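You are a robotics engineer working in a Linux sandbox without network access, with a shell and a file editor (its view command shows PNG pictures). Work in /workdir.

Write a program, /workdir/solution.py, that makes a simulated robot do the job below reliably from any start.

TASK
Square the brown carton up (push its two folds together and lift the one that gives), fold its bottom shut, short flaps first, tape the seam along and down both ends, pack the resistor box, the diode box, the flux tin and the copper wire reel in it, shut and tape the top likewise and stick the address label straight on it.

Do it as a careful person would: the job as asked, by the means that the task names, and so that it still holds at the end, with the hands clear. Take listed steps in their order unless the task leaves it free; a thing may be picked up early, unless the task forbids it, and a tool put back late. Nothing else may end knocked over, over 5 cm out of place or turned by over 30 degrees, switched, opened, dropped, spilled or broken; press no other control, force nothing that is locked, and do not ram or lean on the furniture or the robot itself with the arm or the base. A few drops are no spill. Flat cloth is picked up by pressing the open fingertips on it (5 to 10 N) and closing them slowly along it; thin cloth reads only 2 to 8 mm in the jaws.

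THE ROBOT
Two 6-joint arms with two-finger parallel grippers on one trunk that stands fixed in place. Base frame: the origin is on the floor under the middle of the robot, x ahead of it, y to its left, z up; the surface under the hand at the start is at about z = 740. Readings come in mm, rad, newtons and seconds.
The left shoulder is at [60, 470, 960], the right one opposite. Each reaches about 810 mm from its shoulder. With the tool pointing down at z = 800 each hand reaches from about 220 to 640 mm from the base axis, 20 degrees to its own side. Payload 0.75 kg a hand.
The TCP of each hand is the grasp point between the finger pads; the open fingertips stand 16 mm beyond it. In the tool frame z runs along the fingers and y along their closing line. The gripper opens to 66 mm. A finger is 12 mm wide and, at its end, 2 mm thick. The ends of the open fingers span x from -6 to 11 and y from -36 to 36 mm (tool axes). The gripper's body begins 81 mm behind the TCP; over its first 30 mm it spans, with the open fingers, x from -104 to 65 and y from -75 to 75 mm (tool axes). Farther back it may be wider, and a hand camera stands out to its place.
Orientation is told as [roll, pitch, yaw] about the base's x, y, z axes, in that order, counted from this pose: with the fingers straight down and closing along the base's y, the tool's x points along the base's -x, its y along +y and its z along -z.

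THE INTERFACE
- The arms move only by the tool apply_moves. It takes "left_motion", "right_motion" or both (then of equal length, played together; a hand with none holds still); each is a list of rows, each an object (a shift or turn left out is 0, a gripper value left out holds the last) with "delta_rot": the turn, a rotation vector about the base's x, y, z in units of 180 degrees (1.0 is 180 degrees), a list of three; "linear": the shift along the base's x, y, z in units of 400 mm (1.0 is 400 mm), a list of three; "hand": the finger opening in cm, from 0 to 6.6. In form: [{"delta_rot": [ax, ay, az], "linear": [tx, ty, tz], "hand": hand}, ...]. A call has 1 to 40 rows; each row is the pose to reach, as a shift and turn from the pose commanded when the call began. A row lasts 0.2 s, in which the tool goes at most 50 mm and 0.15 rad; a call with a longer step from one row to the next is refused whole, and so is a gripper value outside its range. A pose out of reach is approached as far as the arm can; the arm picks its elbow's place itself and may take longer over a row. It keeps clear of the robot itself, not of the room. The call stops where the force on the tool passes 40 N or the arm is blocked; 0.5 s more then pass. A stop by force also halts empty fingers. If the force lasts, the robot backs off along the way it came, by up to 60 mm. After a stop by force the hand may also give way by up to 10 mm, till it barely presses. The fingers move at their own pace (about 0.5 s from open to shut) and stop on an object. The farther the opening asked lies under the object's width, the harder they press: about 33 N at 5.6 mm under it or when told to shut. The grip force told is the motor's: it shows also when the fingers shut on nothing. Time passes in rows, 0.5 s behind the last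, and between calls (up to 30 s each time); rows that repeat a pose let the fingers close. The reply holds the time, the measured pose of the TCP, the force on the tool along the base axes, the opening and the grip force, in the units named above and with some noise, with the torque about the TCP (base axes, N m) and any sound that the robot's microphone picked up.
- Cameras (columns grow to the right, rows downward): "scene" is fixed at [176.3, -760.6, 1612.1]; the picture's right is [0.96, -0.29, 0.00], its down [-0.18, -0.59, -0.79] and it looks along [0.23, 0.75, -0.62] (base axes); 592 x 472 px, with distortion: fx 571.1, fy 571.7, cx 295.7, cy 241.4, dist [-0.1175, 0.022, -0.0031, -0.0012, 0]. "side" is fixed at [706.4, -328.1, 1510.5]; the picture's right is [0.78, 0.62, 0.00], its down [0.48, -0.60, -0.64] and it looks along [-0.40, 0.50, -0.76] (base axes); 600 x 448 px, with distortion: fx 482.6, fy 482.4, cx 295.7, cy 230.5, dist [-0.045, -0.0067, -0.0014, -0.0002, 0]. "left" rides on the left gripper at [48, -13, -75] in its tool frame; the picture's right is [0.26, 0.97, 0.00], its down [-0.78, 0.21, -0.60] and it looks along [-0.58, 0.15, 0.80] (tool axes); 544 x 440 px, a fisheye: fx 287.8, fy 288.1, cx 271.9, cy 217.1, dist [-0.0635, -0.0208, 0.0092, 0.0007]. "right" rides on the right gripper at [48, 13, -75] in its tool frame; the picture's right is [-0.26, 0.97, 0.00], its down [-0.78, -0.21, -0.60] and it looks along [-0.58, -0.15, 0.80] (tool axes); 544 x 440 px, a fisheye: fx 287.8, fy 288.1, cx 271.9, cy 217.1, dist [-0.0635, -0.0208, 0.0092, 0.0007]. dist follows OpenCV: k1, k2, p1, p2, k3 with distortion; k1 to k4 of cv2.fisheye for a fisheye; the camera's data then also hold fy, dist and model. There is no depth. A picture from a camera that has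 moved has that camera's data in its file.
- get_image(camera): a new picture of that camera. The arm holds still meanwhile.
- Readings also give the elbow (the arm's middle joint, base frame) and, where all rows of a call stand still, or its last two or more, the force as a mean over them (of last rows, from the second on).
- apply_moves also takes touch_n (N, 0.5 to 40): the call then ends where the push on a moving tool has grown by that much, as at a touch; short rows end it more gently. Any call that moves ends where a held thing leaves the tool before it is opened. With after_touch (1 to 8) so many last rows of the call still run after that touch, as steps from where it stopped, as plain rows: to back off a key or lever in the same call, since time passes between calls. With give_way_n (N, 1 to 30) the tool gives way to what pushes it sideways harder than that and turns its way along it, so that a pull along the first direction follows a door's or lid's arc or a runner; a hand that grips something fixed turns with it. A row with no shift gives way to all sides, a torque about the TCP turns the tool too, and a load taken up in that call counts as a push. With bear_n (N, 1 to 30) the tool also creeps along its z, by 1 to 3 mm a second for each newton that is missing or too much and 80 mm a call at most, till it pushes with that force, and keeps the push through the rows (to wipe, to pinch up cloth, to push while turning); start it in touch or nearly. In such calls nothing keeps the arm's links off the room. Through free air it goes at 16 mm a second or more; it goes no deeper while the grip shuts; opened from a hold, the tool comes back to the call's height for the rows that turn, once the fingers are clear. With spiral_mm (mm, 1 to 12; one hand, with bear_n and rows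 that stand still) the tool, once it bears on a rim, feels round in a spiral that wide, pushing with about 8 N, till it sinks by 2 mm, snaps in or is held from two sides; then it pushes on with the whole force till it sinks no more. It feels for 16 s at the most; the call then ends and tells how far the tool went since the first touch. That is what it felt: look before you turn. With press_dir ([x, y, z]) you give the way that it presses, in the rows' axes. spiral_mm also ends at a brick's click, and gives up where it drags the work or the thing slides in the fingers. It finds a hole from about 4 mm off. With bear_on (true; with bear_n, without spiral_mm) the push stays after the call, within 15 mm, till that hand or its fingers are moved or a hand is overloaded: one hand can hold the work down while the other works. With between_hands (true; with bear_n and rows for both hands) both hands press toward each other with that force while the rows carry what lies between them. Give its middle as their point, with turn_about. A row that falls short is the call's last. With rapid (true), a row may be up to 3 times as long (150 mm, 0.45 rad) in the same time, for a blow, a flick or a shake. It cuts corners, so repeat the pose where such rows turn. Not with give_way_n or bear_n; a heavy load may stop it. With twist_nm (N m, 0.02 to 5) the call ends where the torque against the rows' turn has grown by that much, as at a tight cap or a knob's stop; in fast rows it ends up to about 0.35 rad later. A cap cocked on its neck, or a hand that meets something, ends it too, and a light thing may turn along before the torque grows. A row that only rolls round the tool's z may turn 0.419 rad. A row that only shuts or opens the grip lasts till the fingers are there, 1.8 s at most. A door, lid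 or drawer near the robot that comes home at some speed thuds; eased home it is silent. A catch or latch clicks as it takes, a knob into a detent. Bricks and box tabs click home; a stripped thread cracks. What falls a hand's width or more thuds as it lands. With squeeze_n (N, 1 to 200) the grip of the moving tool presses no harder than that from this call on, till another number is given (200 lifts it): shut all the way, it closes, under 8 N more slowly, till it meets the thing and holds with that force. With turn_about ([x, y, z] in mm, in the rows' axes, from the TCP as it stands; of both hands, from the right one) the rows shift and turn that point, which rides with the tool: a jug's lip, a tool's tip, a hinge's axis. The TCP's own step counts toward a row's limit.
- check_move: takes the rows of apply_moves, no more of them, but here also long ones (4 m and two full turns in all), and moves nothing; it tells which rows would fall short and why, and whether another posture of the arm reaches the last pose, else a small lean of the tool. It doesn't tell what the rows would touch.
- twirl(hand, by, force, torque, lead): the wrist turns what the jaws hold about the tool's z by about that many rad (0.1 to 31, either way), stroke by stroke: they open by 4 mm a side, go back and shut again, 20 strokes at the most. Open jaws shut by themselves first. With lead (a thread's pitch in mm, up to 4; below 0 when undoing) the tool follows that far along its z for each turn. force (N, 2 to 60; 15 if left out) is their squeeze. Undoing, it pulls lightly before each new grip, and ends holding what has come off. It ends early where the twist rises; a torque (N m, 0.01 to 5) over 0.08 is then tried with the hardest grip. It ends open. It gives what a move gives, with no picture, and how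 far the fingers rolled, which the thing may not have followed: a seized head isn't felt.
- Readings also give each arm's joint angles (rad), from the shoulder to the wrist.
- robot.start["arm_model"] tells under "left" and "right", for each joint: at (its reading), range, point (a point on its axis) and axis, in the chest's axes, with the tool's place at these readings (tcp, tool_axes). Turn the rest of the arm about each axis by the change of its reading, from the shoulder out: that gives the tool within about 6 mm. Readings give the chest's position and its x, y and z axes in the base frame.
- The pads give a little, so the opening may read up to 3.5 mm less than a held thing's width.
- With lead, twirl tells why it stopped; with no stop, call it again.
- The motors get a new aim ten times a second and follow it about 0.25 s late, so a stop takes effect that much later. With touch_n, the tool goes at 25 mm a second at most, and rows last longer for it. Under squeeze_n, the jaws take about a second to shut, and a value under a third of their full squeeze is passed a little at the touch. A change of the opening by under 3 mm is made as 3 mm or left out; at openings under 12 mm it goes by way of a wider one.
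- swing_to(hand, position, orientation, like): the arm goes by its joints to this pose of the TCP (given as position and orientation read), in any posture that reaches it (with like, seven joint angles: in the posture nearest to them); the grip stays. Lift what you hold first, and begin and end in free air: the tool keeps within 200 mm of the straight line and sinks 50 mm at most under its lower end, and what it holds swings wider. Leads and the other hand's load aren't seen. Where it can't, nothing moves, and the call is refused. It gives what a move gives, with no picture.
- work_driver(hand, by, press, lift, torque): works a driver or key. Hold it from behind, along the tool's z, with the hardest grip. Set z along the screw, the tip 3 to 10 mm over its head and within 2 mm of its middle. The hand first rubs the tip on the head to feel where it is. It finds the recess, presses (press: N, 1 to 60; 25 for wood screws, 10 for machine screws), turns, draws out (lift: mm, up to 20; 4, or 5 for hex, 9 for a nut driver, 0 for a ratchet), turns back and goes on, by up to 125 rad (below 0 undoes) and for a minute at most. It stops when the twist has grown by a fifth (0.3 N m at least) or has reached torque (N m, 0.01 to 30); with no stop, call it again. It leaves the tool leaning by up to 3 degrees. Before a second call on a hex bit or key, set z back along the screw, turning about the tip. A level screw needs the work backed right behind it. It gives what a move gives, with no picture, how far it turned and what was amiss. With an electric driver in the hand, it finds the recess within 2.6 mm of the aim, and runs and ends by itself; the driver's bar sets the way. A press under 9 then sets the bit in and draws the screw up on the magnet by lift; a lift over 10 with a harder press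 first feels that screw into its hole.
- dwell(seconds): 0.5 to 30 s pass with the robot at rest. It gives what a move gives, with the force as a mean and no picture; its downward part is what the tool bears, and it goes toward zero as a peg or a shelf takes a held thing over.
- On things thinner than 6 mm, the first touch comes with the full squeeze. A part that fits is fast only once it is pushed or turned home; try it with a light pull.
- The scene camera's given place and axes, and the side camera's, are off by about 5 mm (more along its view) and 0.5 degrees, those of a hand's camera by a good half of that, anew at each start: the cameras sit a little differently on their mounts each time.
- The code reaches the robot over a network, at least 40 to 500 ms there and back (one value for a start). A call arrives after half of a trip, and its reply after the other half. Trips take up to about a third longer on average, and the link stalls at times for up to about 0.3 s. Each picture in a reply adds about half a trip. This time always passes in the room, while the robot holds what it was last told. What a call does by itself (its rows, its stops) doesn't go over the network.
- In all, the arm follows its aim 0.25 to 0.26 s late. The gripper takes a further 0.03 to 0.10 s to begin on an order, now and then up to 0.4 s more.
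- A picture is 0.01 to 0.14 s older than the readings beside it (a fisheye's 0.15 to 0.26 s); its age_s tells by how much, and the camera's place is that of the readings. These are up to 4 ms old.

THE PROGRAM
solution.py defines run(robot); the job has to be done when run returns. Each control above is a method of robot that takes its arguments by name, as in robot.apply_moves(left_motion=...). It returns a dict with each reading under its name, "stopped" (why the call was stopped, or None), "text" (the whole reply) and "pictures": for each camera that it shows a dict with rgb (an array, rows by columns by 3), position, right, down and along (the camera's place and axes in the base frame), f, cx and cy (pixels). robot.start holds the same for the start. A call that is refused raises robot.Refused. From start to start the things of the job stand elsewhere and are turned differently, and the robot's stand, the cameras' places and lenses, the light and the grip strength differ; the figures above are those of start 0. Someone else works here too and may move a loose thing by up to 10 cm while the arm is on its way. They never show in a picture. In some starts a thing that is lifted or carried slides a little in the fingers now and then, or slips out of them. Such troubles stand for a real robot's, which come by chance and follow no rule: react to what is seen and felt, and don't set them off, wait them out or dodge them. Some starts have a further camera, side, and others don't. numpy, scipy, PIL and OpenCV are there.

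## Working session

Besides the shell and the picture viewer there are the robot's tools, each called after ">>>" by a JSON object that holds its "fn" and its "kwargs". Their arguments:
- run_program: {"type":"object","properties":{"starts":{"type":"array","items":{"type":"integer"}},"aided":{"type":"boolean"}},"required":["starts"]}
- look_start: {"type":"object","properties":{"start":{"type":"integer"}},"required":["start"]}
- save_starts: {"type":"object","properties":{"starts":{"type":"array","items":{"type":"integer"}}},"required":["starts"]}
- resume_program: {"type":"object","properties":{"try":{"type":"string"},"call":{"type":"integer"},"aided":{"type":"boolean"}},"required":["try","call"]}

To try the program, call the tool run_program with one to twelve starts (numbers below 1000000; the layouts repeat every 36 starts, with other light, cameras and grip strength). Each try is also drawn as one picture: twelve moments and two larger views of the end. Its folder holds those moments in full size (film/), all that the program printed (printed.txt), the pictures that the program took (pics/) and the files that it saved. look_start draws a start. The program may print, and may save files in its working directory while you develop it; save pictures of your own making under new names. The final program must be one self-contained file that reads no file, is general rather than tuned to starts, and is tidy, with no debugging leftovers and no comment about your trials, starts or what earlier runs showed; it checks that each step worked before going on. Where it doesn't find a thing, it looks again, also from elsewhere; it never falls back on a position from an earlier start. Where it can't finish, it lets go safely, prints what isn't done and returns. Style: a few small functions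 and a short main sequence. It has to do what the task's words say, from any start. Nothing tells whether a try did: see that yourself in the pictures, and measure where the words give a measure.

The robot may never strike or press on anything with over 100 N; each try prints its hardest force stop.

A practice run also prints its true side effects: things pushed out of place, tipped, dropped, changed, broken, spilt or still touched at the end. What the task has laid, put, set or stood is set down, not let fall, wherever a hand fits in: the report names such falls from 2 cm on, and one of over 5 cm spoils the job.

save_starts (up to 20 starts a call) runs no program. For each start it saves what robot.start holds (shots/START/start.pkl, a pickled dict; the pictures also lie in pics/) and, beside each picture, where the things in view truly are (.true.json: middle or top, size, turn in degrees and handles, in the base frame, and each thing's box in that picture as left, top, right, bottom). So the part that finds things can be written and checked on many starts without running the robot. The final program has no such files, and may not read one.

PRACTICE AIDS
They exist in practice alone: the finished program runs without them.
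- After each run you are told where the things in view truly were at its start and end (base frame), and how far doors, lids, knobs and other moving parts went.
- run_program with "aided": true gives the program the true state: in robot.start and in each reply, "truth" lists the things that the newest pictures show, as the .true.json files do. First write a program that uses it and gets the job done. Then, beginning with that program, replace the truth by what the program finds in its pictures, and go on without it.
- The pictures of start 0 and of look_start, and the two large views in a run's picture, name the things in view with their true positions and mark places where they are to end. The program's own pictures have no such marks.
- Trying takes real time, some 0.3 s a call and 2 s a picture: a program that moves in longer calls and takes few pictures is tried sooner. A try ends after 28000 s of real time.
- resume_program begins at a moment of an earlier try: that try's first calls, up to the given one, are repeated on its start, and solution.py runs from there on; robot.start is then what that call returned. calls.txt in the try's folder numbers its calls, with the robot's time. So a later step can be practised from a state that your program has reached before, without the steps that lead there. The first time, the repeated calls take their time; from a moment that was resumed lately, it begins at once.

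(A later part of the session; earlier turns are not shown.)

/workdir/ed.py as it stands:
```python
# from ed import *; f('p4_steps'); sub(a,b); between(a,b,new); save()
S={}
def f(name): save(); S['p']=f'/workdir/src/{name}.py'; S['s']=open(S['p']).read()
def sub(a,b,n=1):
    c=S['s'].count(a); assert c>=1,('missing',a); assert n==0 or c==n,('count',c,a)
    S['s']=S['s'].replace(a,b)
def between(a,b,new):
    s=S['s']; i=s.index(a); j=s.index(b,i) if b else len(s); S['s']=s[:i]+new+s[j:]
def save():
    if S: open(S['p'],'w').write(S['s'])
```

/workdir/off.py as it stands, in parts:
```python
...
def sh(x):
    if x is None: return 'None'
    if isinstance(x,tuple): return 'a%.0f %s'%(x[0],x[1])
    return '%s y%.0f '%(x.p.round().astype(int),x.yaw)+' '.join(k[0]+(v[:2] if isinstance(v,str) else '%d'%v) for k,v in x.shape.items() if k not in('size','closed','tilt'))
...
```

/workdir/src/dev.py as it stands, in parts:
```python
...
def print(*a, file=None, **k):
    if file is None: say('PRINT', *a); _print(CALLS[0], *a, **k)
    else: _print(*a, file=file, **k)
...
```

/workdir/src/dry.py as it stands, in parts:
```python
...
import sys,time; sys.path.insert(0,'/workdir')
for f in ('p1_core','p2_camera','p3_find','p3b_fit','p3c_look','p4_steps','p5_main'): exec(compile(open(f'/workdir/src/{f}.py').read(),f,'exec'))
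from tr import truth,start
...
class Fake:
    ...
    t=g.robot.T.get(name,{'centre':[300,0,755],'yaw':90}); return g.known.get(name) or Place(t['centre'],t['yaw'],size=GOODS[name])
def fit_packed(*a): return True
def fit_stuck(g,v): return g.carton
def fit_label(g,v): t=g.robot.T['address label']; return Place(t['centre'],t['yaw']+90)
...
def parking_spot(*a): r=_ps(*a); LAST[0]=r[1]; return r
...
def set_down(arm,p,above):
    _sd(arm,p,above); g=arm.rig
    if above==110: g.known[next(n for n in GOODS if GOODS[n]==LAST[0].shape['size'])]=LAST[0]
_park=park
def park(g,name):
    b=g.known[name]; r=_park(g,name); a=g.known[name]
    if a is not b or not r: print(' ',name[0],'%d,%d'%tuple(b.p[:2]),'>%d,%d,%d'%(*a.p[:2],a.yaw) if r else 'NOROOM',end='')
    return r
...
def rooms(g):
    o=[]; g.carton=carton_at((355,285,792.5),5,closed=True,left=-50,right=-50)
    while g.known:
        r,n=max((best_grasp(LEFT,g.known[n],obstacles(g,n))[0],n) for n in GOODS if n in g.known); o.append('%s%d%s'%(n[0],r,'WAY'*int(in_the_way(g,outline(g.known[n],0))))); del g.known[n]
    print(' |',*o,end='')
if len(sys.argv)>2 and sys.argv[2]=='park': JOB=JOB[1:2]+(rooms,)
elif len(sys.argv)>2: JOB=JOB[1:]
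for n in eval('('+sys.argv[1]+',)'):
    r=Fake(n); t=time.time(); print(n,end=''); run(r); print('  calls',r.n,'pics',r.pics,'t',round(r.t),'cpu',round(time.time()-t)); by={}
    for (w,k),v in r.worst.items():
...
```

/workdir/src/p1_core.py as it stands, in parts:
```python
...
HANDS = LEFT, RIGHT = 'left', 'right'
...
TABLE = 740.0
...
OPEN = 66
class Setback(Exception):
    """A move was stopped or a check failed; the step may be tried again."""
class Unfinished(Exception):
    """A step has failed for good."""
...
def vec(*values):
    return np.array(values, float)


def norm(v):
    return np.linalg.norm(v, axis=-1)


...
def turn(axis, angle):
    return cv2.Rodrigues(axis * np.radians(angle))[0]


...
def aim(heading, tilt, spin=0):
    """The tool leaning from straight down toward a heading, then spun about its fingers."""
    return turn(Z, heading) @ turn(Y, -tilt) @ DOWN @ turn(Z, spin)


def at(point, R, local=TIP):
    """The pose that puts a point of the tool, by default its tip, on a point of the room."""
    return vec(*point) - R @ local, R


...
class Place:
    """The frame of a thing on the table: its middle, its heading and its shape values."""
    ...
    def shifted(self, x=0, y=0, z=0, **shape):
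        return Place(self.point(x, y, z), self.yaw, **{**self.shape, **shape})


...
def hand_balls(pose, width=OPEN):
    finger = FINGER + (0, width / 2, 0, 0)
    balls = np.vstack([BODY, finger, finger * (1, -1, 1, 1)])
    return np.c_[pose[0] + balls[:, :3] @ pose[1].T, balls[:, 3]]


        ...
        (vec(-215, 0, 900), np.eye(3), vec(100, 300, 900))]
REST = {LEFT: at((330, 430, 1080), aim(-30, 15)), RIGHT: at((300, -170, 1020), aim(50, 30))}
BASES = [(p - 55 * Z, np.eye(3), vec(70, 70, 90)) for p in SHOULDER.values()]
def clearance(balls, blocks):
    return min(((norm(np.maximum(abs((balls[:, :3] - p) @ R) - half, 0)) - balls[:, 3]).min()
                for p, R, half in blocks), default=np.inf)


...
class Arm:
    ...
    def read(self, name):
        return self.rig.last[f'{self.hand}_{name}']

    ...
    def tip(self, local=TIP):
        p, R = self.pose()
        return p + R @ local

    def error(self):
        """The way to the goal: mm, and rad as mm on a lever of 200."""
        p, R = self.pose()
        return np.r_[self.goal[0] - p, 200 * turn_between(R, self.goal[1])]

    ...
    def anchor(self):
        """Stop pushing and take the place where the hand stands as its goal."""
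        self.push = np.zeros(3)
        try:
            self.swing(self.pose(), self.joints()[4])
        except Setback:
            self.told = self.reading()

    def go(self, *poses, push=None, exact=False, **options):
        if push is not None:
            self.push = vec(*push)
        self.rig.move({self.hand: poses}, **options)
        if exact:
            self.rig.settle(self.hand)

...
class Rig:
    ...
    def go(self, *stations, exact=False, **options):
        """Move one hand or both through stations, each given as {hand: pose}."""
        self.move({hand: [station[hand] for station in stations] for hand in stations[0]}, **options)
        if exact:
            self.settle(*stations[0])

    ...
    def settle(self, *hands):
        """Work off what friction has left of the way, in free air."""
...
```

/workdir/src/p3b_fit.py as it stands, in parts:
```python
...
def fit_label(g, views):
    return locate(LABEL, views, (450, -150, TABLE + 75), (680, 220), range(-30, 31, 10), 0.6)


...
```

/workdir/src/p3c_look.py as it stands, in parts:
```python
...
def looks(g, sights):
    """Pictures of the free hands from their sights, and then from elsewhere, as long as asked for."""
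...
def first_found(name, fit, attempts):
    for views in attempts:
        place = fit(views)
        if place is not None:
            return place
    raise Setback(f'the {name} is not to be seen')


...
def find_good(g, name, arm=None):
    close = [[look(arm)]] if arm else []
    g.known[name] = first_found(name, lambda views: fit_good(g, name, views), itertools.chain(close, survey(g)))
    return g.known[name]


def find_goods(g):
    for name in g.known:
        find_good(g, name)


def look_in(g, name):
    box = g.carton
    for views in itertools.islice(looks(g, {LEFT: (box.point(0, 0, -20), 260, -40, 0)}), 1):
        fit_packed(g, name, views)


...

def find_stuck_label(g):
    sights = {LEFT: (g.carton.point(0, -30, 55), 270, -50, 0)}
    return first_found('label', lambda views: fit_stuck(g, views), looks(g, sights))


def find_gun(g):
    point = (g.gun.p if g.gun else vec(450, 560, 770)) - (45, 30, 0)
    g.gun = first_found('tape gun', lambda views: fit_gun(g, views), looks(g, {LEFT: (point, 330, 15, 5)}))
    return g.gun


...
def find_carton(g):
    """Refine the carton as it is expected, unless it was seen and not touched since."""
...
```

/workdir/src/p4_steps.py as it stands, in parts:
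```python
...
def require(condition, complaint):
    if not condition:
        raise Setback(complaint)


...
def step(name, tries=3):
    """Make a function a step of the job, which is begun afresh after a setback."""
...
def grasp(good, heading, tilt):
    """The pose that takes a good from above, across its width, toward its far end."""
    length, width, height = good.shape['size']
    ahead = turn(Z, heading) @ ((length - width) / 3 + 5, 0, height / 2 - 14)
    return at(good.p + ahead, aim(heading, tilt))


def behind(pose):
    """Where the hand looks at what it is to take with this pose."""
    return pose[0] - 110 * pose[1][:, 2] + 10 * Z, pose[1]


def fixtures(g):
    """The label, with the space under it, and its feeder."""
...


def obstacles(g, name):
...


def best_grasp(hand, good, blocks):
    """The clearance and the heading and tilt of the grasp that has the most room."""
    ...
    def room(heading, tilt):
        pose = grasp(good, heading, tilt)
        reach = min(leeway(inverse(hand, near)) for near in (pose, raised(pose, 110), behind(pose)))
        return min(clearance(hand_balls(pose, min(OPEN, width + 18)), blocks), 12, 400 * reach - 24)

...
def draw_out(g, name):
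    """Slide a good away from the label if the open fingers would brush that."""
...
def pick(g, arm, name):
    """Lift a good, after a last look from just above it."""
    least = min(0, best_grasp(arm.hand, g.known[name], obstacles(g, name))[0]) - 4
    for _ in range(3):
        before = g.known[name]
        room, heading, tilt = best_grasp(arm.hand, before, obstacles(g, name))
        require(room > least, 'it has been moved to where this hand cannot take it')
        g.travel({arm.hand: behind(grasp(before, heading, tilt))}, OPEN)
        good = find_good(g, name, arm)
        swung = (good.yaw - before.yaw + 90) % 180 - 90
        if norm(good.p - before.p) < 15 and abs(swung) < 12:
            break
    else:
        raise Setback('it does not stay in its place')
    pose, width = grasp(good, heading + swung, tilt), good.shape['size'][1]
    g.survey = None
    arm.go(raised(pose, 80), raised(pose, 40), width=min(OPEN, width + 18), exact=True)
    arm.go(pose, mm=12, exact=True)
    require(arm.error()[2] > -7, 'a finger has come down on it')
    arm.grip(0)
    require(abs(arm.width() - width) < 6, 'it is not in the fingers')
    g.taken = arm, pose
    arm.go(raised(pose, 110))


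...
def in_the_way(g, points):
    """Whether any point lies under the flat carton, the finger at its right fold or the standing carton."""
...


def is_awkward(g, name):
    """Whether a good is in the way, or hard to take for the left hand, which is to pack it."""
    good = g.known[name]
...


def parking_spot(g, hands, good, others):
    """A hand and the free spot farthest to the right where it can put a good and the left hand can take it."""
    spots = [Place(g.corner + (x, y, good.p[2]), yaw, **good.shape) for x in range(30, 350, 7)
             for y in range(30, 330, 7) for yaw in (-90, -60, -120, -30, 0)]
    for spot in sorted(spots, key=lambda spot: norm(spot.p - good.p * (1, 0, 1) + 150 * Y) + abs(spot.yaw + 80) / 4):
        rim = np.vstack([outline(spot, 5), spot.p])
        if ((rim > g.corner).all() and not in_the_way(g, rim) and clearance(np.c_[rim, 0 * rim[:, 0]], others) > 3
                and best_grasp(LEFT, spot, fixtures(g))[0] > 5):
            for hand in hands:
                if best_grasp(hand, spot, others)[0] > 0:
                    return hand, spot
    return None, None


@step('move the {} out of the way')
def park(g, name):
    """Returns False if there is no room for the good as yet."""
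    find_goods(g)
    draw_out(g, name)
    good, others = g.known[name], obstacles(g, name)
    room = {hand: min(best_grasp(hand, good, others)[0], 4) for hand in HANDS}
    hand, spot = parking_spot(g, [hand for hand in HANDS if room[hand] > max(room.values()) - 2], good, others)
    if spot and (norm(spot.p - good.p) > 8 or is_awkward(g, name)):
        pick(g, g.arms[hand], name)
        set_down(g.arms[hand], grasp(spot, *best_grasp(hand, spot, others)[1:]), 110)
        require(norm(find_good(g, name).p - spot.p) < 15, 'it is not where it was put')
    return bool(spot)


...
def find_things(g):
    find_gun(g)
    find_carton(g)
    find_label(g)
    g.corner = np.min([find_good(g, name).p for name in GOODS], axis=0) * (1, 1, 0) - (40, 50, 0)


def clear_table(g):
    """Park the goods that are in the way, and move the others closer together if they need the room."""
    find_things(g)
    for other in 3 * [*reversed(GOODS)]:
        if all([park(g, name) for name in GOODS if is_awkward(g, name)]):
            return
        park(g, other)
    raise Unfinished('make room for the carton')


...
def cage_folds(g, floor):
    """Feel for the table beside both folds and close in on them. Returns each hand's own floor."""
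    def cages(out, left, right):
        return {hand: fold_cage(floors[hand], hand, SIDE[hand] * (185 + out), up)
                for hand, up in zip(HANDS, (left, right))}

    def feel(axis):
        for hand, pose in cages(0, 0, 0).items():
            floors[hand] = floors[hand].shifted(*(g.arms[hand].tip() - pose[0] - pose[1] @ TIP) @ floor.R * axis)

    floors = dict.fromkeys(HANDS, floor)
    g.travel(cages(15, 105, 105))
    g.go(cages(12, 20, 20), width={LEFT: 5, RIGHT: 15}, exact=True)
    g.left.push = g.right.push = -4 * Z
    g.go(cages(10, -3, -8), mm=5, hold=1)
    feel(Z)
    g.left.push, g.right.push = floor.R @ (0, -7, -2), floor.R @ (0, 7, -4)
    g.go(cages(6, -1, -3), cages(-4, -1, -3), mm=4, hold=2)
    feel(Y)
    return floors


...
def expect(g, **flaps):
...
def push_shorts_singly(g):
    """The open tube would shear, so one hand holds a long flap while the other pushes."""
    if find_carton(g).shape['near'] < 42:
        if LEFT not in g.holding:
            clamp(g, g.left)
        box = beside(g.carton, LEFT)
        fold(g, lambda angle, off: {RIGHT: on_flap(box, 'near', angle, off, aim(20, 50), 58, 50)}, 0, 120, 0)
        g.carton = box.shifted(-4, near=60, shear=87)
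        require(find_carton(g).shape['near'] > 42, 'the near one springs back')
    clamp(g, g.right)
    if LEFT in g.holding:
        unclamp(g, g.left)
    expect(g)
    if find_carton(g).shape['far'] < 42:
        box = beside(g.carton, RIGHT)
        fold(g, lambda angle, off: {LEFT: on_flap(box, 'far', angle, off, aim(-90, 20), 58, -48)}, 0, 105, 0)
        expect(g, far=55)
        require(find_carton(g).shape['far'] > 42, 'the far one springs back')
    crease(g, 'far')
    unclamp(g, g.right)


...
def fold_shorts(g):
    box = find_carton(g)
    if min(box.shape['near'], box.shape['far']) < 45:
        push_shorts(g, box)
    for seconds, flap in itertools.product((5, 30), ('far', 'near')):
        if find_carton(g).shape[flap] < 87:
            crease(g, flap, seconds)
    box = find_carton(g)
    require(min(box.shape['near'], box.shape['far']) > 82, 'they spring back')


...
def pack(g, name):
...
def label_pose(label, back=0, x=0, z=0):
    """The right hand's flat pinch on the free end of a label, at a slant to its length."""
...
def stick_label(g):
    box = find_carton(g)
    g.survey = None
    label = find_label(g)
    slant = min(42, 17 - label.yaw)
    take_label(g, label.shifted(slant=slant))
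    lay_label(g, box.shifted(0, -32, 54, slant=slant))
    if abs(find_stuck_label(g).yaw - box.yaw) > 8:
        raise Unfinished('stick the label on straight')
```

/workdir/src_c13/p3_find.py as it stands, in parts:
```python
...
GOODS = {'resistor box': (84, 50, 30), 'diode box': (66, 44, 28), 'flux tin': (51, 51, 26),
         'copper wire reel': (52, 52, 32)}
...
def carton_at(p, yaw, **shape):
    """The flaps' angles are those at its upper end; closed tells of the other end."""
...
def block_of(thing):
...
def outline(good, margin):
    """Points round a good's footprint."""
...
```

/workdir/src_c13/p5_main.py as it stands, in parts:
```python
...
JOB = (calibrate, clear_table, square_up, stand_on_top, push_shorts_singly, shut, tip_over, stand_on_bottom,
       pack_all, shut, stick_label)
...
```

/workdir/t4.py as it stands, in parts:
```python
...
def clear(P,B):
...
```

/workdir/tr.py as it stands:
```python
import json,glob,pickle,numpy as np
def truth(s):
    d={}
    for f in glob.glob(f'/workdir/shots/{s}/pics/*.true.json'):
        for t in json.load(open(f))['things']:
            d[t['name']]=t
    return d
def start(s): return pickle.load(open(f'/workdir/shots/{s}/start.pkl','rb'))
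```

```bash
cd /workdir; python3 - <<'E'
from ed import *
f('p1_core')
sub("RIGHT: at((300, -170, 1020), aim(50, 30))}","RIGHT: at((290, -300, 1030), aim(35, 25))}")
sub('''        self.push = np.zeros(3)
        try:''','''        self.push, self.learned = np.zeros(3), np.zeros((2, 6))
        try:''')
f('p4_steps')
sub('''    arm.go(pose, mm=12, exact=True)
    require(arm.error()[2] > -7, 'a finger has come down on it')
''','''    arm.go(pose, mm=12)
    require(arm.error()[2] > -9, 'a finger has come down on it')
    g.settle(arm.hand)
''')
sub('''        rim = np.vstack([outline(spot, 5), spot.p])
        if ((rim > g.corner).all() and not in_the_way(g, rim) and clearance(np.c_[rim, 0 * rim[:, 0]], others) > 3
                and best_grasp(LEFT, spot, fixtures(g))[0] > 5):''','''        rim = np.vstack([outline(spot, 5), spot.p])
        balls = np.c_[rim, np.zeros(len(rim))]
        if ((rim > g.corner).all() and not in_the_way(g, rim) and clearance(balls, others) > 3
                and clearance(balls, g.blocks) > 20 and best_grasp(LEFT, spot, fixtures(g))[0] > 5):''')
sub('''    g.left.push, g.right.push = floor.R @ (0, -7, -2), floor.R @ (0, 7, -4)
    g.go(cages(6, -1, -3), cages(-4, -1, -3), mm=4, hold=2)
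    feel(Y)
    return floors
''','''    for narrower in (12, 9, 9):
        g.left.push, g.right.push = floor.R @ (0, -7, -2), floor.R @ (0, 7, -4)
        g.go(cages(6, -1, -3), cages(-4, -1, -3), mm=4, hold=2)
        if norm(g.left.tip() - g.right.tip()) > 372:
            feel(Y)
            return floors
        g.left.push = g.right.push = -2 * Z
        g.go(cages(14, 0, 0), cages(14, 6, 6), mm=5)
        g.go(cages(12, 6, 6), cages(10, -1, -4), width={LEFT: None, RIGHT: narrower}, mm=4, hold=2)
    raise Setback('a fingertip slides over its fold')
''')
sub('''    expect(g)
    del g.known[name]
    look_in(g, name)
''','''    expect(g)
''')
sub('''    while g.known:
        find_goods(g)''','''    while unpacked(g):
        find_goods(g)''')
sub('''    box = find_carton(g)
    g.survey = None
    label = find_label(g)
''','''    box, label = find_carton(g), find_label(g)
''')
f('p3c_look')
between("def look_in(","def find_stuck_label",'''def unpacked(g):
    """Strike off the goods that are seen in the carton, and return the rest."""
    views = next(looks(g, {LEFT: (find_carton(g).point(0, 0, -20), 260, -40, 0)}))
    g.known = {name: good for name, good in g.known.items() if not fit_packed(g, name, views)}
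    return g.known


def find_label(g):
    """Look toward the label, and once more if it was not in the middle of the picture."""
    for _ in range(2):
        point = g.label.p if g.label else vec(555, 0, TABLE + 75)
        g.label = first_found('label', lambda views: fit_label(g, views), looks(g, {RIGHT: (point, 300, 45, 20)}))
        if norm(g.label.p - point) < 25:
            break
    return g.label


''')
f('p3b_fit')
sub("(680, 220), range(-30, 31, 10), 0.6)","(680, 220), range(-30, 31, 10), 0.85)")
f('dry')
sub("def fit_packed(*a): return True","def fit_packed(g,n,v): return n in DONE\nDONE=set(); _pack=pack\ndef pack(g,n): _pack(g,n); DONE.add(n)")
sub("r=Fake(n);","r=Fake(n); DONE.clear();")
sub("JOB=JOB[1:2]+(rooms,)","JOB=JOB[1:2]+(rooms,)\nelif len(sys.argv)>2 and sys.argv[2]=='pack': JOB=JOB[1:2]+(lambda g:setattr(g,'carton',carton_at((345,285,792.5),5,closed=True,left=-50,right=-50)),pack_goods,lambda g:setattr(g,'carton',carton_at((378,186,792.5),35,closed=True,left=90,right=90,near=90,far=90)),stick_label)")
save()
E
python3 src/dry.py "*range(36)" pack 2>&1 | grep -v 'lay_label\|take_label : rfeeder -[0-9]$' | sed -E 's/  calls.*//; s/ [0-9-]+,[0-9-]+ NOROOM/!/g; s/ [0-9-]+,[0-9-]+ >/>/g; s/^ +/   /' | cut -c1-150
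```

```text
0  r!  d>347,-15,-30  c>326,-92,-90  r!  f>403,-92,-90  r!  d>361,-29,-60  r!  r!  r!  r!  r!  r!  r!  r!  r!  r!  r!  r!Not done: make room for the c

   clear_table/park/set_down : lfeeder 5
1  d>395,-99,-90
2  r>332,-27,-120  d>416,-20,-120
   clear_table/park/set_down : lfeeder 8
   pack_goods/pack/pick : lfeeder 6
3  r>383,-45,-60  d>453,-3,-60
   clear_table/park/pick : lfeeder -5
4  r>330,-41,-30
5  r>304,-15,-90
   pack_goods/pack/pick : lfeeder 11
6  r>406,-95,-90  d>434,-4,-90
   clear_table/park/pick : rfeeder 5
   clear_table/park/set_down : rfeeder 4
   pack_goods/pack/pick : lfeeder 4
7  r>347,-46,-30 RAKE d r  d>473,-88,-60
   clear_table/park/set_down : rfeeder 4
   pack_goods/pack/pick : lfeeder 3
8  r>609,80,-60  d>392,-18,-90
9  r>386,-56,-90
   pack_goods/pack/pick/travel : lcarton 0
   pack_goods/pack/pick : lfeeder 0
10  r>365,-118,-90
11  r!  d>482,-62,-30  c>307,-69,-90  r>328,1,-30
   clear_table/park/pick : lfeeder 5
   clear_table/park/set_down : lfeeder 6
   pack_goods/pack/pick : lfeeder 6
   stick_label/take_label : rfeeder -5, rcarton -14
12  r>618,200,-90  d>387,-17,-90
   clear_table/park/set_down : lcard 10
   pack_goods/pack/pick : lcard 9, lfeeder 11
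   stick_label/take_label : rfeeder -5, rcarton -8
13 RAKE d l  d>440,-18,-60
   clear_table/park/set_down : lfeeder 3
   pack_goods/pack/pick : lfeeder 4
14  r>324,10,0  d>492,-60,-30
   clear_table/park/pick : rfeeder -1
   stick_label/take_label : rfeeder -5, rcarton -15
15  d>381,-17,-90
   clear_table/park/pick : lfeeder -1
   clear_table/park/set_down : lfeeder 7
   pack_goods/pack/pick/travel : lcarton -11
   pack_goods/pack/pick : lfeeder 6
16  r>373,-12,-30  d>450,16,-90
   clear_table/park/set_down : lfeeder 8
   pack_goods/pack/pick/travel : lcarton -24
   pack_goods/pack/pick : lfeeder 10, lcarton -13
17  r>391,-34,-30  d>489,15,-90
   clear_table/park/set_down : rfeeder 1
18  r>322,-33,-90
19  r!  d>417,-37,-90  c>347,-86,-90  r>333,-16,0
20  r>587,124,-90
   stick_label/take_label : rfeeder -5, rcarton -3
21  r>385,-117,-90 RAKE d r  d>448,-89,-60
   clear_table/park/pick : rfeeder 5
   clear_table/park/set_down : rfeeder 6
   pack_goods/pack/pick : lfeeder 3
22  r>284,-13,-90  d>368,-41,-60
23  r>345,-3,-30  d!  c>317,-94,-90  d!  f>429,-94,-90  d!  d!  d!  r>359,-38,-60  d>422,-10,-60
   clear_table/park/set_down : lfeeder 11
24  r>379,-10,-30 RAKE d l  d>456,11,-30
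   clear_table/park/draw_out/slide : lfeeder -1
   clear_table/park/pick : lfeeder 8
   clear_table/park/set_down : lfeeder 11
   pack_goods/pack/pick : lfeeder 11
   stick_label/take_label : rfeeder -5, rcarton -10
25  r>336,-21,-60  d>448,-14,-60
   clear_table/park/set_down : rfeeder 0
   pack_goods/pack/pick : lfeeder 10
26  r>307,0,-120  d>405,14,-120
   pack_goods/pack/pick : lfeeder 11
27  r>368,-56,-30  d>438,-7,-90
28  r>360,-65,-30 RAKE d l  d>430,-30,-60
29  r>512,-44,-30
   clear_table/park/set_down : lfeeder 11
   stick_label/take_label : rfeeder -5, rcarton -11
30  r>380,-116,-90  d>408,-32,-90
31  r>319,-34,-90 RAKE d l  d>585,141,-90  f>424,29,-90
   stick_label/take_label : rfeeder -5, rcarton -10
32  r>359,7,0  d>464,21,-60
   clear_table/park/pick : lfeeder 6
   clear_table/park/set_down : lfeeder 11
   pack_goods/pack/pick : lfeeder 11
33  d>447,-106,-60  f>482,-50,-90
   clear_table/park/pick : rfeeder 5
   pack_goods/pack/pick : lfeeder 8
   stick_label/take_label : rfeeder -5, rcarton 0
34
35  r>367,-33,-60
   pack_goods/pack/pick/travel : lcarton -7
   pack_goods/pack/pick : lfeeder 5
```

```bash
cd /workdir; cat > t23.py <<'E'
from off import *
exec(open('src/p3c_look.py').read()); exec(open('src/p4_steps.py').read())
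from tr import truth
box=carton_at((378,186,792.5),35,closed=True,left=90,right=90,near=90,far=90)
for n in range(36):
    t=truth(n)['address label']; L=Place(t['centre'],t['yaw']+90); dy=50*(n in (11,12,14,16,24,26,29,31,32)); dx=50*(n in(17,24,29))-50*(n==15); o=[]
    for H in (17,np.interp(L.p[1],(-40,40),(17,45)),np.interp(L.p[1],(-40,60),(17,55))):
        l=L.shifted(slant=min(50 if L.p[1]>20 else 42,H-L.yaw))
        P=[label_pose(l,*a) for a in ((64,0,120),(53,0,15),(31,0,3),(0,0,0),(0,-12,25),(0,-25,50),(0,-40,90))]
        B=np.vstack([hand_balls(p,24) for p in P])
        o.append('s%2d %3d %3d'%(l.shape['slant'],clearance(B,[(vec(500+dx,-208+dy,767),np.eye(3),vec(50,50,30))]),clearance(B,[block_of(box)])))
    if L.p[1]>-30: print('%2d'%n,L.p[:2],' | '.join(o))
E
python3 t23.py
```

```text
 0 [490. -16.] s21  77  18 | s29  61  38 | s30  60  40
 1 [575. -29.] s19  31  35 | s22  26  45 | s23  26  46
 3 [584. -27.] s11  32  41 | s15  26  53 | s15  26  54
 4 [579. -29.] s13  31  39 | s16  27  50 | s17  27  51
 5 [551.  -7.] s21  49  10 | s32  32  34 | s33  30  36
 6 [556.   4.] s20  57   3 | s35  28  36 | s36  25  39
 7 [585. -26.] s39  33  28 | s42  27  34 | s42  27  34
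 9 [573. -23.] s35  37  22 | s40  26  37 | s41  25  38
11 [550.  47.] s 7  49 -13 | s35  14  36 | s40  11  50
12 [545.  25.] s17  38  -6 | s39  10  34 | s41   8  39
13 [545. -25.] s17  38  24 | s22  29  35 | s22  29  36
14 [555.  65.] s 6  62 -13 | s34  19  25 | s44  10  50
16 [561. -16.] s42  13   7 | s42  13   7 | s42  13   7
20 [549.  13.] s29  69  -2 | s42  44  16 | s42  44  16
21 [560. -25.] s37  38  19 | s42  29  31 | s42  29  31
22 [545. -25.] s17  38  24 | s22  29  35 | s22  29  36
24 [558.  74.] s20  90  -8 | s48  36  12 | s50  32  16
25 [561.   2.] s25  56   5 | s39  27  36 | s40  24  38
26 [530. -24.] s16  35  18 | s21  28  32 | s22  27  33
28 [549. -23.] s27  39  20 | s32  29  31 | s33  28  32
29 [586.  70.] s15  73  -9 | s43  21  33 | s50  13  50
31 [521.  40.] s19  59  -8 | s47  12  30 | s49  10  36
32 [575.   7.] s31  22   5 | s42  10  28 | s42  10  28
33 [565.  20.] s18  68  -1 | s39  29  42 | s40  26  46
34 [565. -12.] s17  42  18 | s26  27  43 | s27  25  45
35 [550.  10.] s12  60   0 | s29  29  38 | s31  26  42
```

```bash
cd /workdir; cat > t24.py <<'E'
from off import *
exec(open('src/p3c_look.py').read()); exec(open('src/p4_steps.py').read())
from tr import truth
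T=truth(0); t=T['brown carton inside']; yaw=t['yaw']+90; flat=carton_at(vec(*t['top'][:2],745)+turn(Z,yaw)@(45,-75,0),yaw,lie='lying',shear=2); print(sh(flat),block_of(flat))
t=T['address label']; g=types.SimpleNamespace(label=Place(t['centre'],t['yaw']+90),gun=Place(T['red tape gun']['centre'],0))
for n,size in GOODS.items():
    o=[]
    for x in range(560,650,7):
        for y in range(0,140,7):
            for yaw in (-90,-60,-120,-30,0)[:5 if size[0]>size[1] else 1]:
                s=Place((x,y,740+size[2]/2),yaw,size=size); rim=np.vstack([outline(s,5),s.p]); rim[:,2]=745; b=np.c_[rim,0*rim[:,0]]
                c=clearance(b,[block_of(flat)])
                if c>0 and not in_the_way(g,rim) and clearance(b,fixtures(g))>3:
                    r=best_grasp(LEFT,s,fixtures(g))[0]
                    if r>0: o.append((round(c),round(r),x,y,yaw))
    print(n,len(o),sorted(o,key=lambda a:-min(a[:2]))[:5])
E
python3 t24.py
```

```text
[499 265 745] y9 lly s2 n0 f0 r0 l0 (array([499.2, 265. , 745. ]), array([[ 1. , -0.2,  0. ],
       [ 0.2,  1. ,  0. ],
       [ 0. ,  0. ,  1. ]]), array([127. , 185.1,   6.6]))
resistor box 0 []
diode box 0 []
flux tin 4 [(2, 6, 616, 63, -90), (1, 4, 609, 63, -90), (5, 1, 630, 63, -90), (0, 3, 602, 63, -90)]
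copper wire reel 4 [(2, 6, 616, 63, -90), (1, 4, 609, 63, -90), (9, 1, 616, 56, -90), (4, 1, 630, 63, -90)]
```

```bash
cd /workdir; python3 - <<'E'
from ed import *
f('p4_steps')
sub("slant = min(42, 17 - label.yaw)","slant = min(45, np.interp(label.p[1], (-40, 40), (17, 45)) - label.yaw)")
sub('''        return min(clearance(hand_balls(pose, min(OPEN, width + 18)), blocks), 12, 400 * reach - 24)''',
'''        balls = np.vstack([hand_balls(pose, min(OPEN, width + 18)), hand_balls(behind(pose)) + (0, 0, 0, -10)])
        return min(clearance(balls, blocks), 12, 400 * reach - 24)''')
sub("def parking_spot(g, hands, good, others):","def parking_spot(g, hands, good, others, toward):")
sub("norm(spot.p - good.p * (1, 0, 1) + 150 * Y)","norm(spot.p - toward)")
sub("def park(g, name):","def park(g, name, x=None):")
sub("- 2], good, others)","- 2], good, others, vec(x or good.p[0], -150, TABLE))")
sub('''    for other in 3 * [*reversed(GOODS)]:
''','''    for other in 3 * sorted(GOODS, key=lambda name: norm(g.known[name].p - (480, -150, TABLE))):
''')
sub("        park(g, other)\n","        park(g, other, 480)\n")
f('dry')
sub("def park(g,name):\n    b=g.known[name]; r=_park(g,name)","def park(g,name,*x):\n    b=g.known[name]; r=_park(g,name,*x)")
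save()
E
python3 src/dry.py "*range(0,200,36),*range(11,200,36),*range(19,200,36),*range(23,200,36),15,16,35,12,9" pack 2>&1 | grep -v 'lay_label\|take_label : rfeeder -[0-9]$\|lfeeder [0-9]*$' | sed -E 's/  calls.*cpu/ cpu/; s/ [0-9-]+,[0-9-]+ NOROOM/!/g; s/ [0-9-]+,[0-9-]+ >/>/g; s/^ +/   /' | cut -c1-170
```

```text
0  r!  d>347,-15,-30  f>410,-92,-90  r!  c>347,-92,-90  r!  d>389,-29,0  r!  r!  r!  r!  r!  r!  r!  r!  r!  r!  r!  r!Not done: make room for the carton, and all that co
   cpu 27
36  r!  d>340,-18,-30  f>403,-95,-90  r!  c>340,-95,-90  r!  d>361,-25,-90  r!  r!  r!  r!  r!  r!  r!  r!  r!  r!  r!  r!Not done: make room for the carton, and all that
   cpu 30
72  r!  d>345,-13,-30  f>401,-90,-90  r!  c>338,-90,-90  r!  d>380,-27,0  r>310,-6,-90 cpu 12
108  r!  d>359,-12,-30  f>422,-89,-90  r!  c>359,-89,-90  r!  d>394,-19,-60  r!  r!  r!  r!  r!  r!  r!  r!  r!  r!  r!  r!Not done: make room for the carton, and all tha
   cpu 27
144  r!  d>352,-16,-30  f>408,-93,-90  r!  c>345,-93,-90  r!  d>387,-30,0  r!  r!  r!  r!  r!  r!  r!  r!  r!  r!  r!  r!Not done: make room for the carton, and all that 
   cpu 26
180  r!  d>350,-17,-30  f>406,-94,-90  r!  c>343,-94,-90  r!  d>385,-31,0  r!  r!  r!  r!  r!  r!  r!  r!  r!  r!  r!  r!Not done: make room for the carton, and all that 
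   cpu 28
11  r!  d>482,-62,-30  f>405,-69,-90  r>391,1,0 cpu 5
47  r!  d>479,-61,-30  f>402,-68,-90  r>388,1,0 cpu 6
83  r!  d>476,-62,-30  f>399,-69,-90  r>385,0,0 cpu 6
119  r!  d>476,-52,-30  f>399,-59,-90  r>385,10,0 cpu 6
155  r!  d>466,-27,-30  f>438,-76,-90  r>347,-76,0 cpu 6
191  r!  d>467,-24,-30  f>439,-73,-90  r>334,-73,0 cpu 6
19  r!  d>417,-37,-90  f>480,-86,-90  r>473,-2,-90  r>361,-72,-90 cpu 6
   clear_table/park/set_down : rfeeder 3
   pack_goods/park/pick : rfeeder 2
55  r!  d>417,-92,-90  f>473,-92,-90  r>424,-8,-90 cpu 6
91  r!  d>416,-32,-90  f>479,-81,-90  r>472,2,-90  r>360,-67,-90 cpu 6
   clear_table/park/set_down : rfeeder 4
   pack_goods/park/pick : rfeeder 3
127  r!  d>407,-45,-90  f>470,-94,-90  r>463,-10,-90  r>351,-80,-90 cpu 6
   clear_table/park/set_down : rfeeder 7
   pack_goods/park/pick : rfeeder 5
163  r!  d>415,-74,-90  f>478,-81,-90  r>422,9,-90 cpu 5
199  r!  d>420,-37,-90  f>476,-86,-90  r>476,4,-90  r>364,-72,-90 cpu 6
   clear_table/park/set_down : rfeeder 4
   pack_goods/park/pick : rfeeder 3
23  r>345,-3,-30  d!  f>450,-94,-90  d!  c>387,-94,-90  d>317,-87,-90 cpu 7
59  r>360,-6,-30  d!  f>444,-83,-90  d!  c>381,-83,-90  d>311,-76,-90 cpu 7
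95  r>400,-18,0  d>302,9,-90 cpu 4
131  r>364,-9,-30  d!  f>448,-86,-90  d!  c>385,-86,-90  d>315,-79,-90 cpu 8
167  r>387,-20,-60  d>310,7,-90 cpu 4
15  d>381,-17,-90 cpu 4
   clear_table/park/pick : lfeeder -1
16  r>373,-12,-30  d>450,16,-90 cpu 4
35  r>367,-33,-60 cpu 3
12  r>618,200,-90  d>387,-17,-90 cpu 4
   clear_table/park/set_down : lcard 10
9  r>386,-56,-90 cpu 3
   pack_goods/pack/pick/travel : lcarton 0
```

```bash
cd /workdir; python3 - <<'E'
from ed import *
f('p4_steps')
sub("for x in range(30, 350, 7)\n             for y in range(30, 330, 7)","for x in range(32, 360, 7)\n             for y in range(32, 330, 7)")
sub("- (40, 50, 0)","- (48, 50, 0)")
save()
E
(python3 src/dry.py "*range(0,400,36),*range(19,200,36),*range(23,200,36)" pack > v/o1.txt 2>&1 &  python3 src/dry.py "*range(1,36)" pack >v/o2.txt 2>&1; wait); cat v/o1.txt v/o2.txt | grep -v 'lay_label\|take_label : rfeeder -[0-9]$\|feeder [0-9]*$' | sed -E 's/  calls.*cpu/ cpu/; s/ [0-9-]+,[0-9-]+ NOROOM/!/g; s/ [0-9-]+,[0-9-]+ >/>/g; s/^ +/   /' | cut -c1-170
```

```text
0  r!  d>348,-13,-30  f>411,-90,-90  r!  c>348,-97,-90  r!  d>369,-20,-90  r!  r!  r!  r!  r!  r!  r!  r!  r!  r!  r!  r!Not done: make room for the carton, and all that 
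   cpu 28
36  r!  d>341,-16,-30  f>404,-93,-90  r!  c>341,-100,-90  r!  d>376,-30,0  r>299,-23,-90 cpu 12
   pack_goods/pack/set_down/travel : llim 9
72  r!  d>346,-11,-30  f>402,-95,-90  r!  c>339,-95,-90  r!  d>374,-25,-60  r>304,-18,-90 cpu 12
   pack_goods/pack/set_down/travel : llim 8
108  r!  d>367,-17,0  f>423,-94,-90  r!  c>360,-94,-90  r!  d>395,-24,-60  r!  r!  r!  r!  r!  r!  r!  r!  r!  r!  r!  r!Not done: make room for the carton, and all that 
   cpu 26
144  r!  d>346,-14,-30  f>409,-91,-90  r!  c>346,-98,-90  r!  d>367,-21,-90  r!  r!  r!  r!  r!  r!  r!  r!  r!  r!  r!  r!Not done: make room for the carton, and all tha
   cpu 30
180  r!  d>344,-15,-30  f>407,-99,-90  r!  c>344,-99,-90  r!  d>379,-29,-60  r>309,-22,-90 cpu 11
216  r!  d>343,-7,-30  f>420,-84,-90  r!  c>357,-91,-90  r!  d>364,-21,-90  r!  r!  r!  r!  r!  r!  r!  r!  r!  r!  r!  r!Not done: make room for the carton, and all that
   cpu 30
252  r!  d>346,-16,-30  f>409,-93,-90  r!  c>346,-100,-90  r!  d>381,-30,0  r>304,-23,-90 cpu 13
288  r!  d>345,-10,-30  f>415,-87,-90  r!  c>352,-94,-90  r!  d>387,-17,-60  r>310,-17,-90 cpu 12
324  r!  d>339,1,-30  f>409,-82,-90  r!  c>346,-82,-90  r!  d>381,-19,0  r>304,-5,-90 cpu 12
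360  r!  d>345,-16,-30  f>415,-100,-90  r!  c>352,-100,-90  r!  d>387,-30,-60  r>310,-23,-90 cpu 12
396  r!  d>346,-11,-30  f>409,-88,-90  r!  c>346,-95,-90  r!  d>367,-18,-90  r!  r!  r!  r!  r!  r!  r!  r!  r!  r!  r!  r!Not done: make room for the carton, and all tha
   cpu 30
19  r!  d>411,-77,-90  f>474,-91,-90  r>425,7,-90 cpu 6
55  r!  d>418,-90,-90  f>474,-90,-90  r>425,-6,-90  d>411,-97,-90 cpu 7
91  r!  d>410,-23,-90  f>480,-86,-90  r>473,4,-90  r>354,-65,-90 cpu 7
127  r!  d>401,-36,-90  f>464,-99,-90  r>464,-22,-90 cpu 6
163  r!  d>416,-79,-90  f>479,-86,-90  r>423,4,-90 cpu 6
199  r!  d>414,-84,-90  f>477,-91,-90  r>421,0,-90 cpu 6
23  r>367,-15,-30  d>290,13,-90 cpu 4
59  r>361,-4,-30  d!  f>445,-88,-90  d!  c>382,-88,-90  d>312,-81,-90 cpu 8
95  r>366,-16,-30  d>289,11,-90 cpu 4
131  r>365,-7,-30  d!  f>449,-91,-90  d!  c>386,-91,-90  d>316,-84,-90 cpu 7
167  r>367,-11,-30  d!  f>444,-102,-90  d!  c>381,-102,-90  d>311,-95,-90 cpu 7
1  d>396,-104,-90 cpu 4
2  r>305,-32,-90  d>389,-46,-30 cpu 4
3  r>384,-50,-60  d>440,-8,-60 cpu 4
   clear_table/park/pick : lfeeder -5
4  r>324,-46,-30 cpu 3
5  r>298,-83,-90 cpu 3
6  r>400,-93,-90  d>435,-9,-60 cpu 4
7  r>369,-51,-120 RAKE d r  d>467,-65,-60 cpu 4
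   clear_table/park/set_down : rfeeder -2
8  r>610,82,-60  d>393,-16,-90 cpu 4
9  r>387,-61,-90 cpu 3
   pack_goods/pack/pick/travel : lcarton 0
10  r>366,-116,-90 cpu 3
   pack_goods/pack/pick : llim 11
11  r!  d>483,-60,-30  f>413,-74,-90  r>336,-74,0 cpu 6
12  r>388,-22,-90  d>626,153,0 cpu 5
13 RAKE d l  d>441,-16,-60 cpu 4
14  r>591,194,-90  d>493,-58,-30 cpu 6
   clear_table/park/pick : rfeeder -1
15  d>382,-22,-90 cpu 3
   clear_table/park/pick : lfeeder -1
16  r>374,-10,-30  d>451,18,-90 cpu 4
17  r>392,-32,-30  d>490,17,-90 cpu 4
18  r>323,-38,-90 cpu 3
19  r!  d>411,-77,-90  f>474,-91,-90  r>425,7,-90 cpu 6
20  r>350,-35,-30 cpu 3
21  r>379,-108,-90 RAKE d r  d>442,-80,-60 cpu 4
22  r>285,-18,-90  d>369,-39,-60 cpu 4
23  r>367,-15,-30  d>290,13,-90 cpu 4
24  r>359,-1,-30 RAKE d l  d>471,6,-30 cpu 5
   clear_table/park/draw_out/slide : lfeeder -1
25  r>337,-26,-60  d>456,-19,-60 cpu 4
   clear_table/park/set_down : lfeeder -1
26  r>280,-47,-90  d>406,16,-120 cpu 4
27  r>369,-54,-30  d>453,-12,-90 cpu 4
28  r>361,-63,-30 RAKE d l  d>431,-28,-60 cpu 4
29  r>513,-42,-30 cpu 4
30  r>381,-114,-90  d>409,-30,-90 cpu 4
31  r>320,-32,-90 RAKE d l  d>586,143,-90  f>425,31,-90 cpu 8
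32  r>367,9,0  d>465,16,-60 cpu 5
33  d>448,-104,-60  f>483,-48,-90 cpu 24
34 cpu 3
35  r>368,-38,-60 cpu 3
```

```bash
cd /workdir; python3 - <<'E'
from ed import *
f('p4_steps')
between("def parking_spot(","# ---------------------------------------------------------------- squaring up",'''def parking_spot(g, hands, good, toward, others):
    """A hand and the free spot nearest to a point where it can put a good and the left hand can take it."""
    spots = [Place(g.corner + (x, y, good.p[2]), yaw, **good.shape) for x in range(32, 360, 7)
             for y in range(32, 330, 7) for yaw in (-90, -60, -120, -30, 0, 30)]
    for spot in sorted(spots, key=lambda spot: norm(spot.p[:2] - toward) + abs(spot.yaw + 80) / 8):
        rim = np.vstack([outline(spot, 5), spot.p])
        balls = np.c_[rim, np.zeros(len(rim))]
        if ((rim > g.corner).all() and not in_the_way(g, rim) and clearance(balls, others) > 3
                and clearance(balls, g.blocks) > 20 and best_grasp(LEFT, spot, fixtures(g))[0] > 5):
            for hand in hands:
                if best_grasp(hand, spot, others)[0] > 0:
                    return hand, spot
    return None, None


@step('move the {} out of the way')
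def park(g, name, toward=None):
    """Returns False if there is no room for the good as yet."""
    find_goods(g)
    draw_out(g, name)
    good, others = g.known[name], obstacles(g, name)
    room = {hand: min(best_grasp(hand, good, others)[0], 4) for hand in HANDS}
    hands = [hand for hand in HANDS if room[hand] > max(room.values()) - 2]
    hand, spot = parking_spot(g, hands, good, toward or (good.p[0], -150), others)
    if spot and (norm(spot.p - good.p) > 8 or is_awkward(g, name)):
        pick(g, g.arms[hand], name)
        set_down(g.arms[hand], grasp(spot, *best_grasp(hand, spot, others)[1:]), 110)
        require(norm(find_good(g, name).p - spot.p) < 15, 'it is not where it was put')
    return bool(spot)


@step('find the things')
def find_things(g):
    find_gun(g)
    find_carton(g)
    find_label(g)
    g.corner = np.min([find_good(g, name).p for name in GOODS], axis=0) * (1, 1, 0) - (48, 50, 0)


def clear_table(g):
    """Park the goods that are in the way, and move the others closer together if they need the room."""
    find_things(g)
    for toward in ((480, -150), (480, -20), (280, -150), (480, -150)):
        for other in sorted(GOODS, key=lambda name: norm(g.known[name].p[:2] - toward)):
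            if all([park(g, name) for name in GOODS if is_awkward(g, name)]):
                return
            park(g, other, toward)
    raise Unfinished('make room for the carton')


''')
save()
E
(python3 src/dry.py "*range(0,600,36)" pack > v/o1.txt 2>&1 &  python3 src/dry.py "*range(1,36)" pack >v/o2.txt 2>&1; wait); cat v/o1.txt v/o2.txt | grep -v 'lay_label\|take_label : rfeeder -[0-9]$\|feeder [0-9]*$' | sed -E 's/  calls.*cpu/ cpu/; s/ [0-9-]+,[0-9-]+ NOROOM/!/g; s/ [0-9-]+,[0-9-]+ >/>/g; s/^ +/   /' | cut -c1-190
```

```text
0  r!  d>348,-13,-30  f>411,-90,-90  r!  c>348,-97,-90  r!  d>383,-27,0  r>306,-20,-90 cpu 11
36  r!  d>341,-16,-30  f>404,-93,-90  r!  c>341,-100,-90  r!  d>376,-30,0  r>299,-23,-90 cpu 12
   pack_goods/pack/set_down/travel : llim 9
72  r!  d>346,-11,-30  f>402,-95,-90  r!  c>339,-95,-90  r!  d>374,-25,-60  r>304,-18,-90 cpu 12
   pack_goods/pack/set_down/travel : llim 8
108  r!  d>367,-17,0  f>423,-94,-90  r!  c>360,-94,-90  r!  d>402,-31,0  r!  r!  r!  d>402,-17,-60  r!  r!  c>360,-59,-90  r!  r!  r!  c>318,-94,-90  r!  f>381,-94,-90  r!  d>318,-24,-90  r>
   pack_goods/pack/pick : llim 11
144  r!  d>353,-21,0  f>409,-91,-90  r!  c>346,-98,-90  r!  d>381,-28,0  r>304,-21,-90 cpu 12
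180  r!  d>344,-15,-30  f>407,-99,-90  r!  c>344,-99,-90  r!  d>386,-36,0  r>309,-22,-90 cpu 12
216  r!  d>343,-7,-30  f>420,-84,-90  r!  c>357,-91,-90  r!  d>385,-21,0  r>308,-14,-90 cpu 11
252  r!  d>346,-16,-30  f>409,-93,-90  r!  c>346,-100,-90  r!  d>381,-30,0  r>304,-23,-90 cpu 12
288  r!  d>345,-10,-30  f>415,-87,-90  r!  c>352,-94,-90  r!  d>387,-17,-60  r>310,-17,-90 cpu 11
324  r!  d>339,1,-30  f>409,-82,-90  r!  c>346,-82,-90  r!  d>381,-19,0  r>304,-5,-90 cpu 11
360  r!  d>345,-16,-30  f>415,-100,-90  r!  c>352,-100,-90  r!  d>394,-37,0  r>310,-23,-90 cpu 11
396  r!  d>346,-11,-30  f>409,-88,-90  r!  c>346,-95,-90  r!  d>381,-25,0  r>304,-18,-90 cpu 11
432  r!  d>351,-21,-30  f>414,-105,-90  r!  c>351,-105,-90  r!  d>393,-42,0  r>309,-28,-90  d>351,-98,-90 cpu 11
468  r!  d>346,-15,-30  f>409,-92,-90  r!  c>346,-99,-90  r!  d>381,-29,0  r>304,-22,-90 cpu 11
   pack_goods/pack/set_down/travel : llim 9
504  r!  d>352,-14,-30  f>408,-98,-90  r!  c>345,-98,-90  r!  d>387,-35,0  r>310,-21,-90 cpu 10
540  r!  d>351,-14,-30  f>414,-91,-90  r!  c>351,-98,-90  r!  d>386,-28,0  r>309,-21,-90 cpu 11
576  r!  d>349,-18,-30  f>412,-102,-90  r!  c>349,-102,-90  r!  d>391,-39,0  r>314,-25,-90 cpu 11
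1  d>396,-104,-90 cpu 4
2  r>305,-32,-90  d>389,-46,-30 cpu 4
3  r>384,-50,-60  d>440,-8,-60 cpu 4
   clear_table/park/pick : lfeeder -5
4  r>324,-46,-30 cpu 3
5  r>298,-83,-90 cpu 3
6  r>400,-93,-90  d>435,-9,-60 cpu 4
7  r>369,-51,-120 RAKE d r  d>467,-65,-60 cpu 4
   clear_table/park/set_down : rfeeder -2
8  r>610,75,-30  d>393,-16,-90  r>456,-51,-60 cpu 5
   pack_goods/park/pick/travel : lcarton -7
   pack_goods/park/pick : lcarton -3
9  r>387,-61,-90 cpu 3
   pack_goods/pack/pick/travel : lcarton 0
10  r>366,-116,-90 cpu 3
   pack_goods/pack/pick : llim 11
11  r!  d>483,-60,-30  f>413,-74,-90  r>336,-74,0 cpu 6
12  r>388,-22,-90  d>626,153,0 cpu 5
13 RAKE d l  d>357,-30,-120 cpu 3
14  r>591,194,-90  d>493,-58,-30 cpu 5
   clear_table/park/pick : rfeeder -1
15  d>396,-29,-30 cpu 3
   clear_table/park/pick : lfeeder -1
16  r>374,-10,-30  d>451,11,-30 cpu 4
17  r>392,-32,-30  d>490,3,0 cpu 5
18  r>337,-45,-30 cpu 4
19  r!  d>411,-77,-90  f>474,-91,-90  r>411,0,30 cpu 6
20  r>350,-35,-30 cpu 3
21  r>379,-108,-90 RAKE d r  d>442,-80,-60 cpu 4
22  r>292,-32,0  d>383,-32,-90 cpu 4
23  r>367,-15,-30  d>290,13,-90 cpu 4
24  r>359,-1,-30 RAKE d l  d>471,6,-30 cpu 5
   clear_table/park/draw_out/slide : lfeeder -1
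25  r>337,-26,-60  d>456,-19,-60 cpu 4
   clear_table/park/set_down : lfeeder -1
26  r>280,-47,-90  d>406,16,-120 cpu 4
27  r>369,-54,-30  d>453,-12,-90 cpu 4
28  r>361,-63,-30 RAKE d l  d>431,-35,-30  r>361,-112,-90 cpu 5
29  r>513,-42,-30 cpu 4
30  r>381,-114,-90  d>409,-37,-30 cpu 4
31  r>320,-32,-90 RAKE d l  d>586,143,-90  f>425,31,-90 cpu 8
32  r>367,9,0  d>465,9,-30 cpu 4
33  d>448,-104,-60  f>483,-48,-90 cpu 24
34 cpu 3
35  r>368,-38,-60 cpu 3
```

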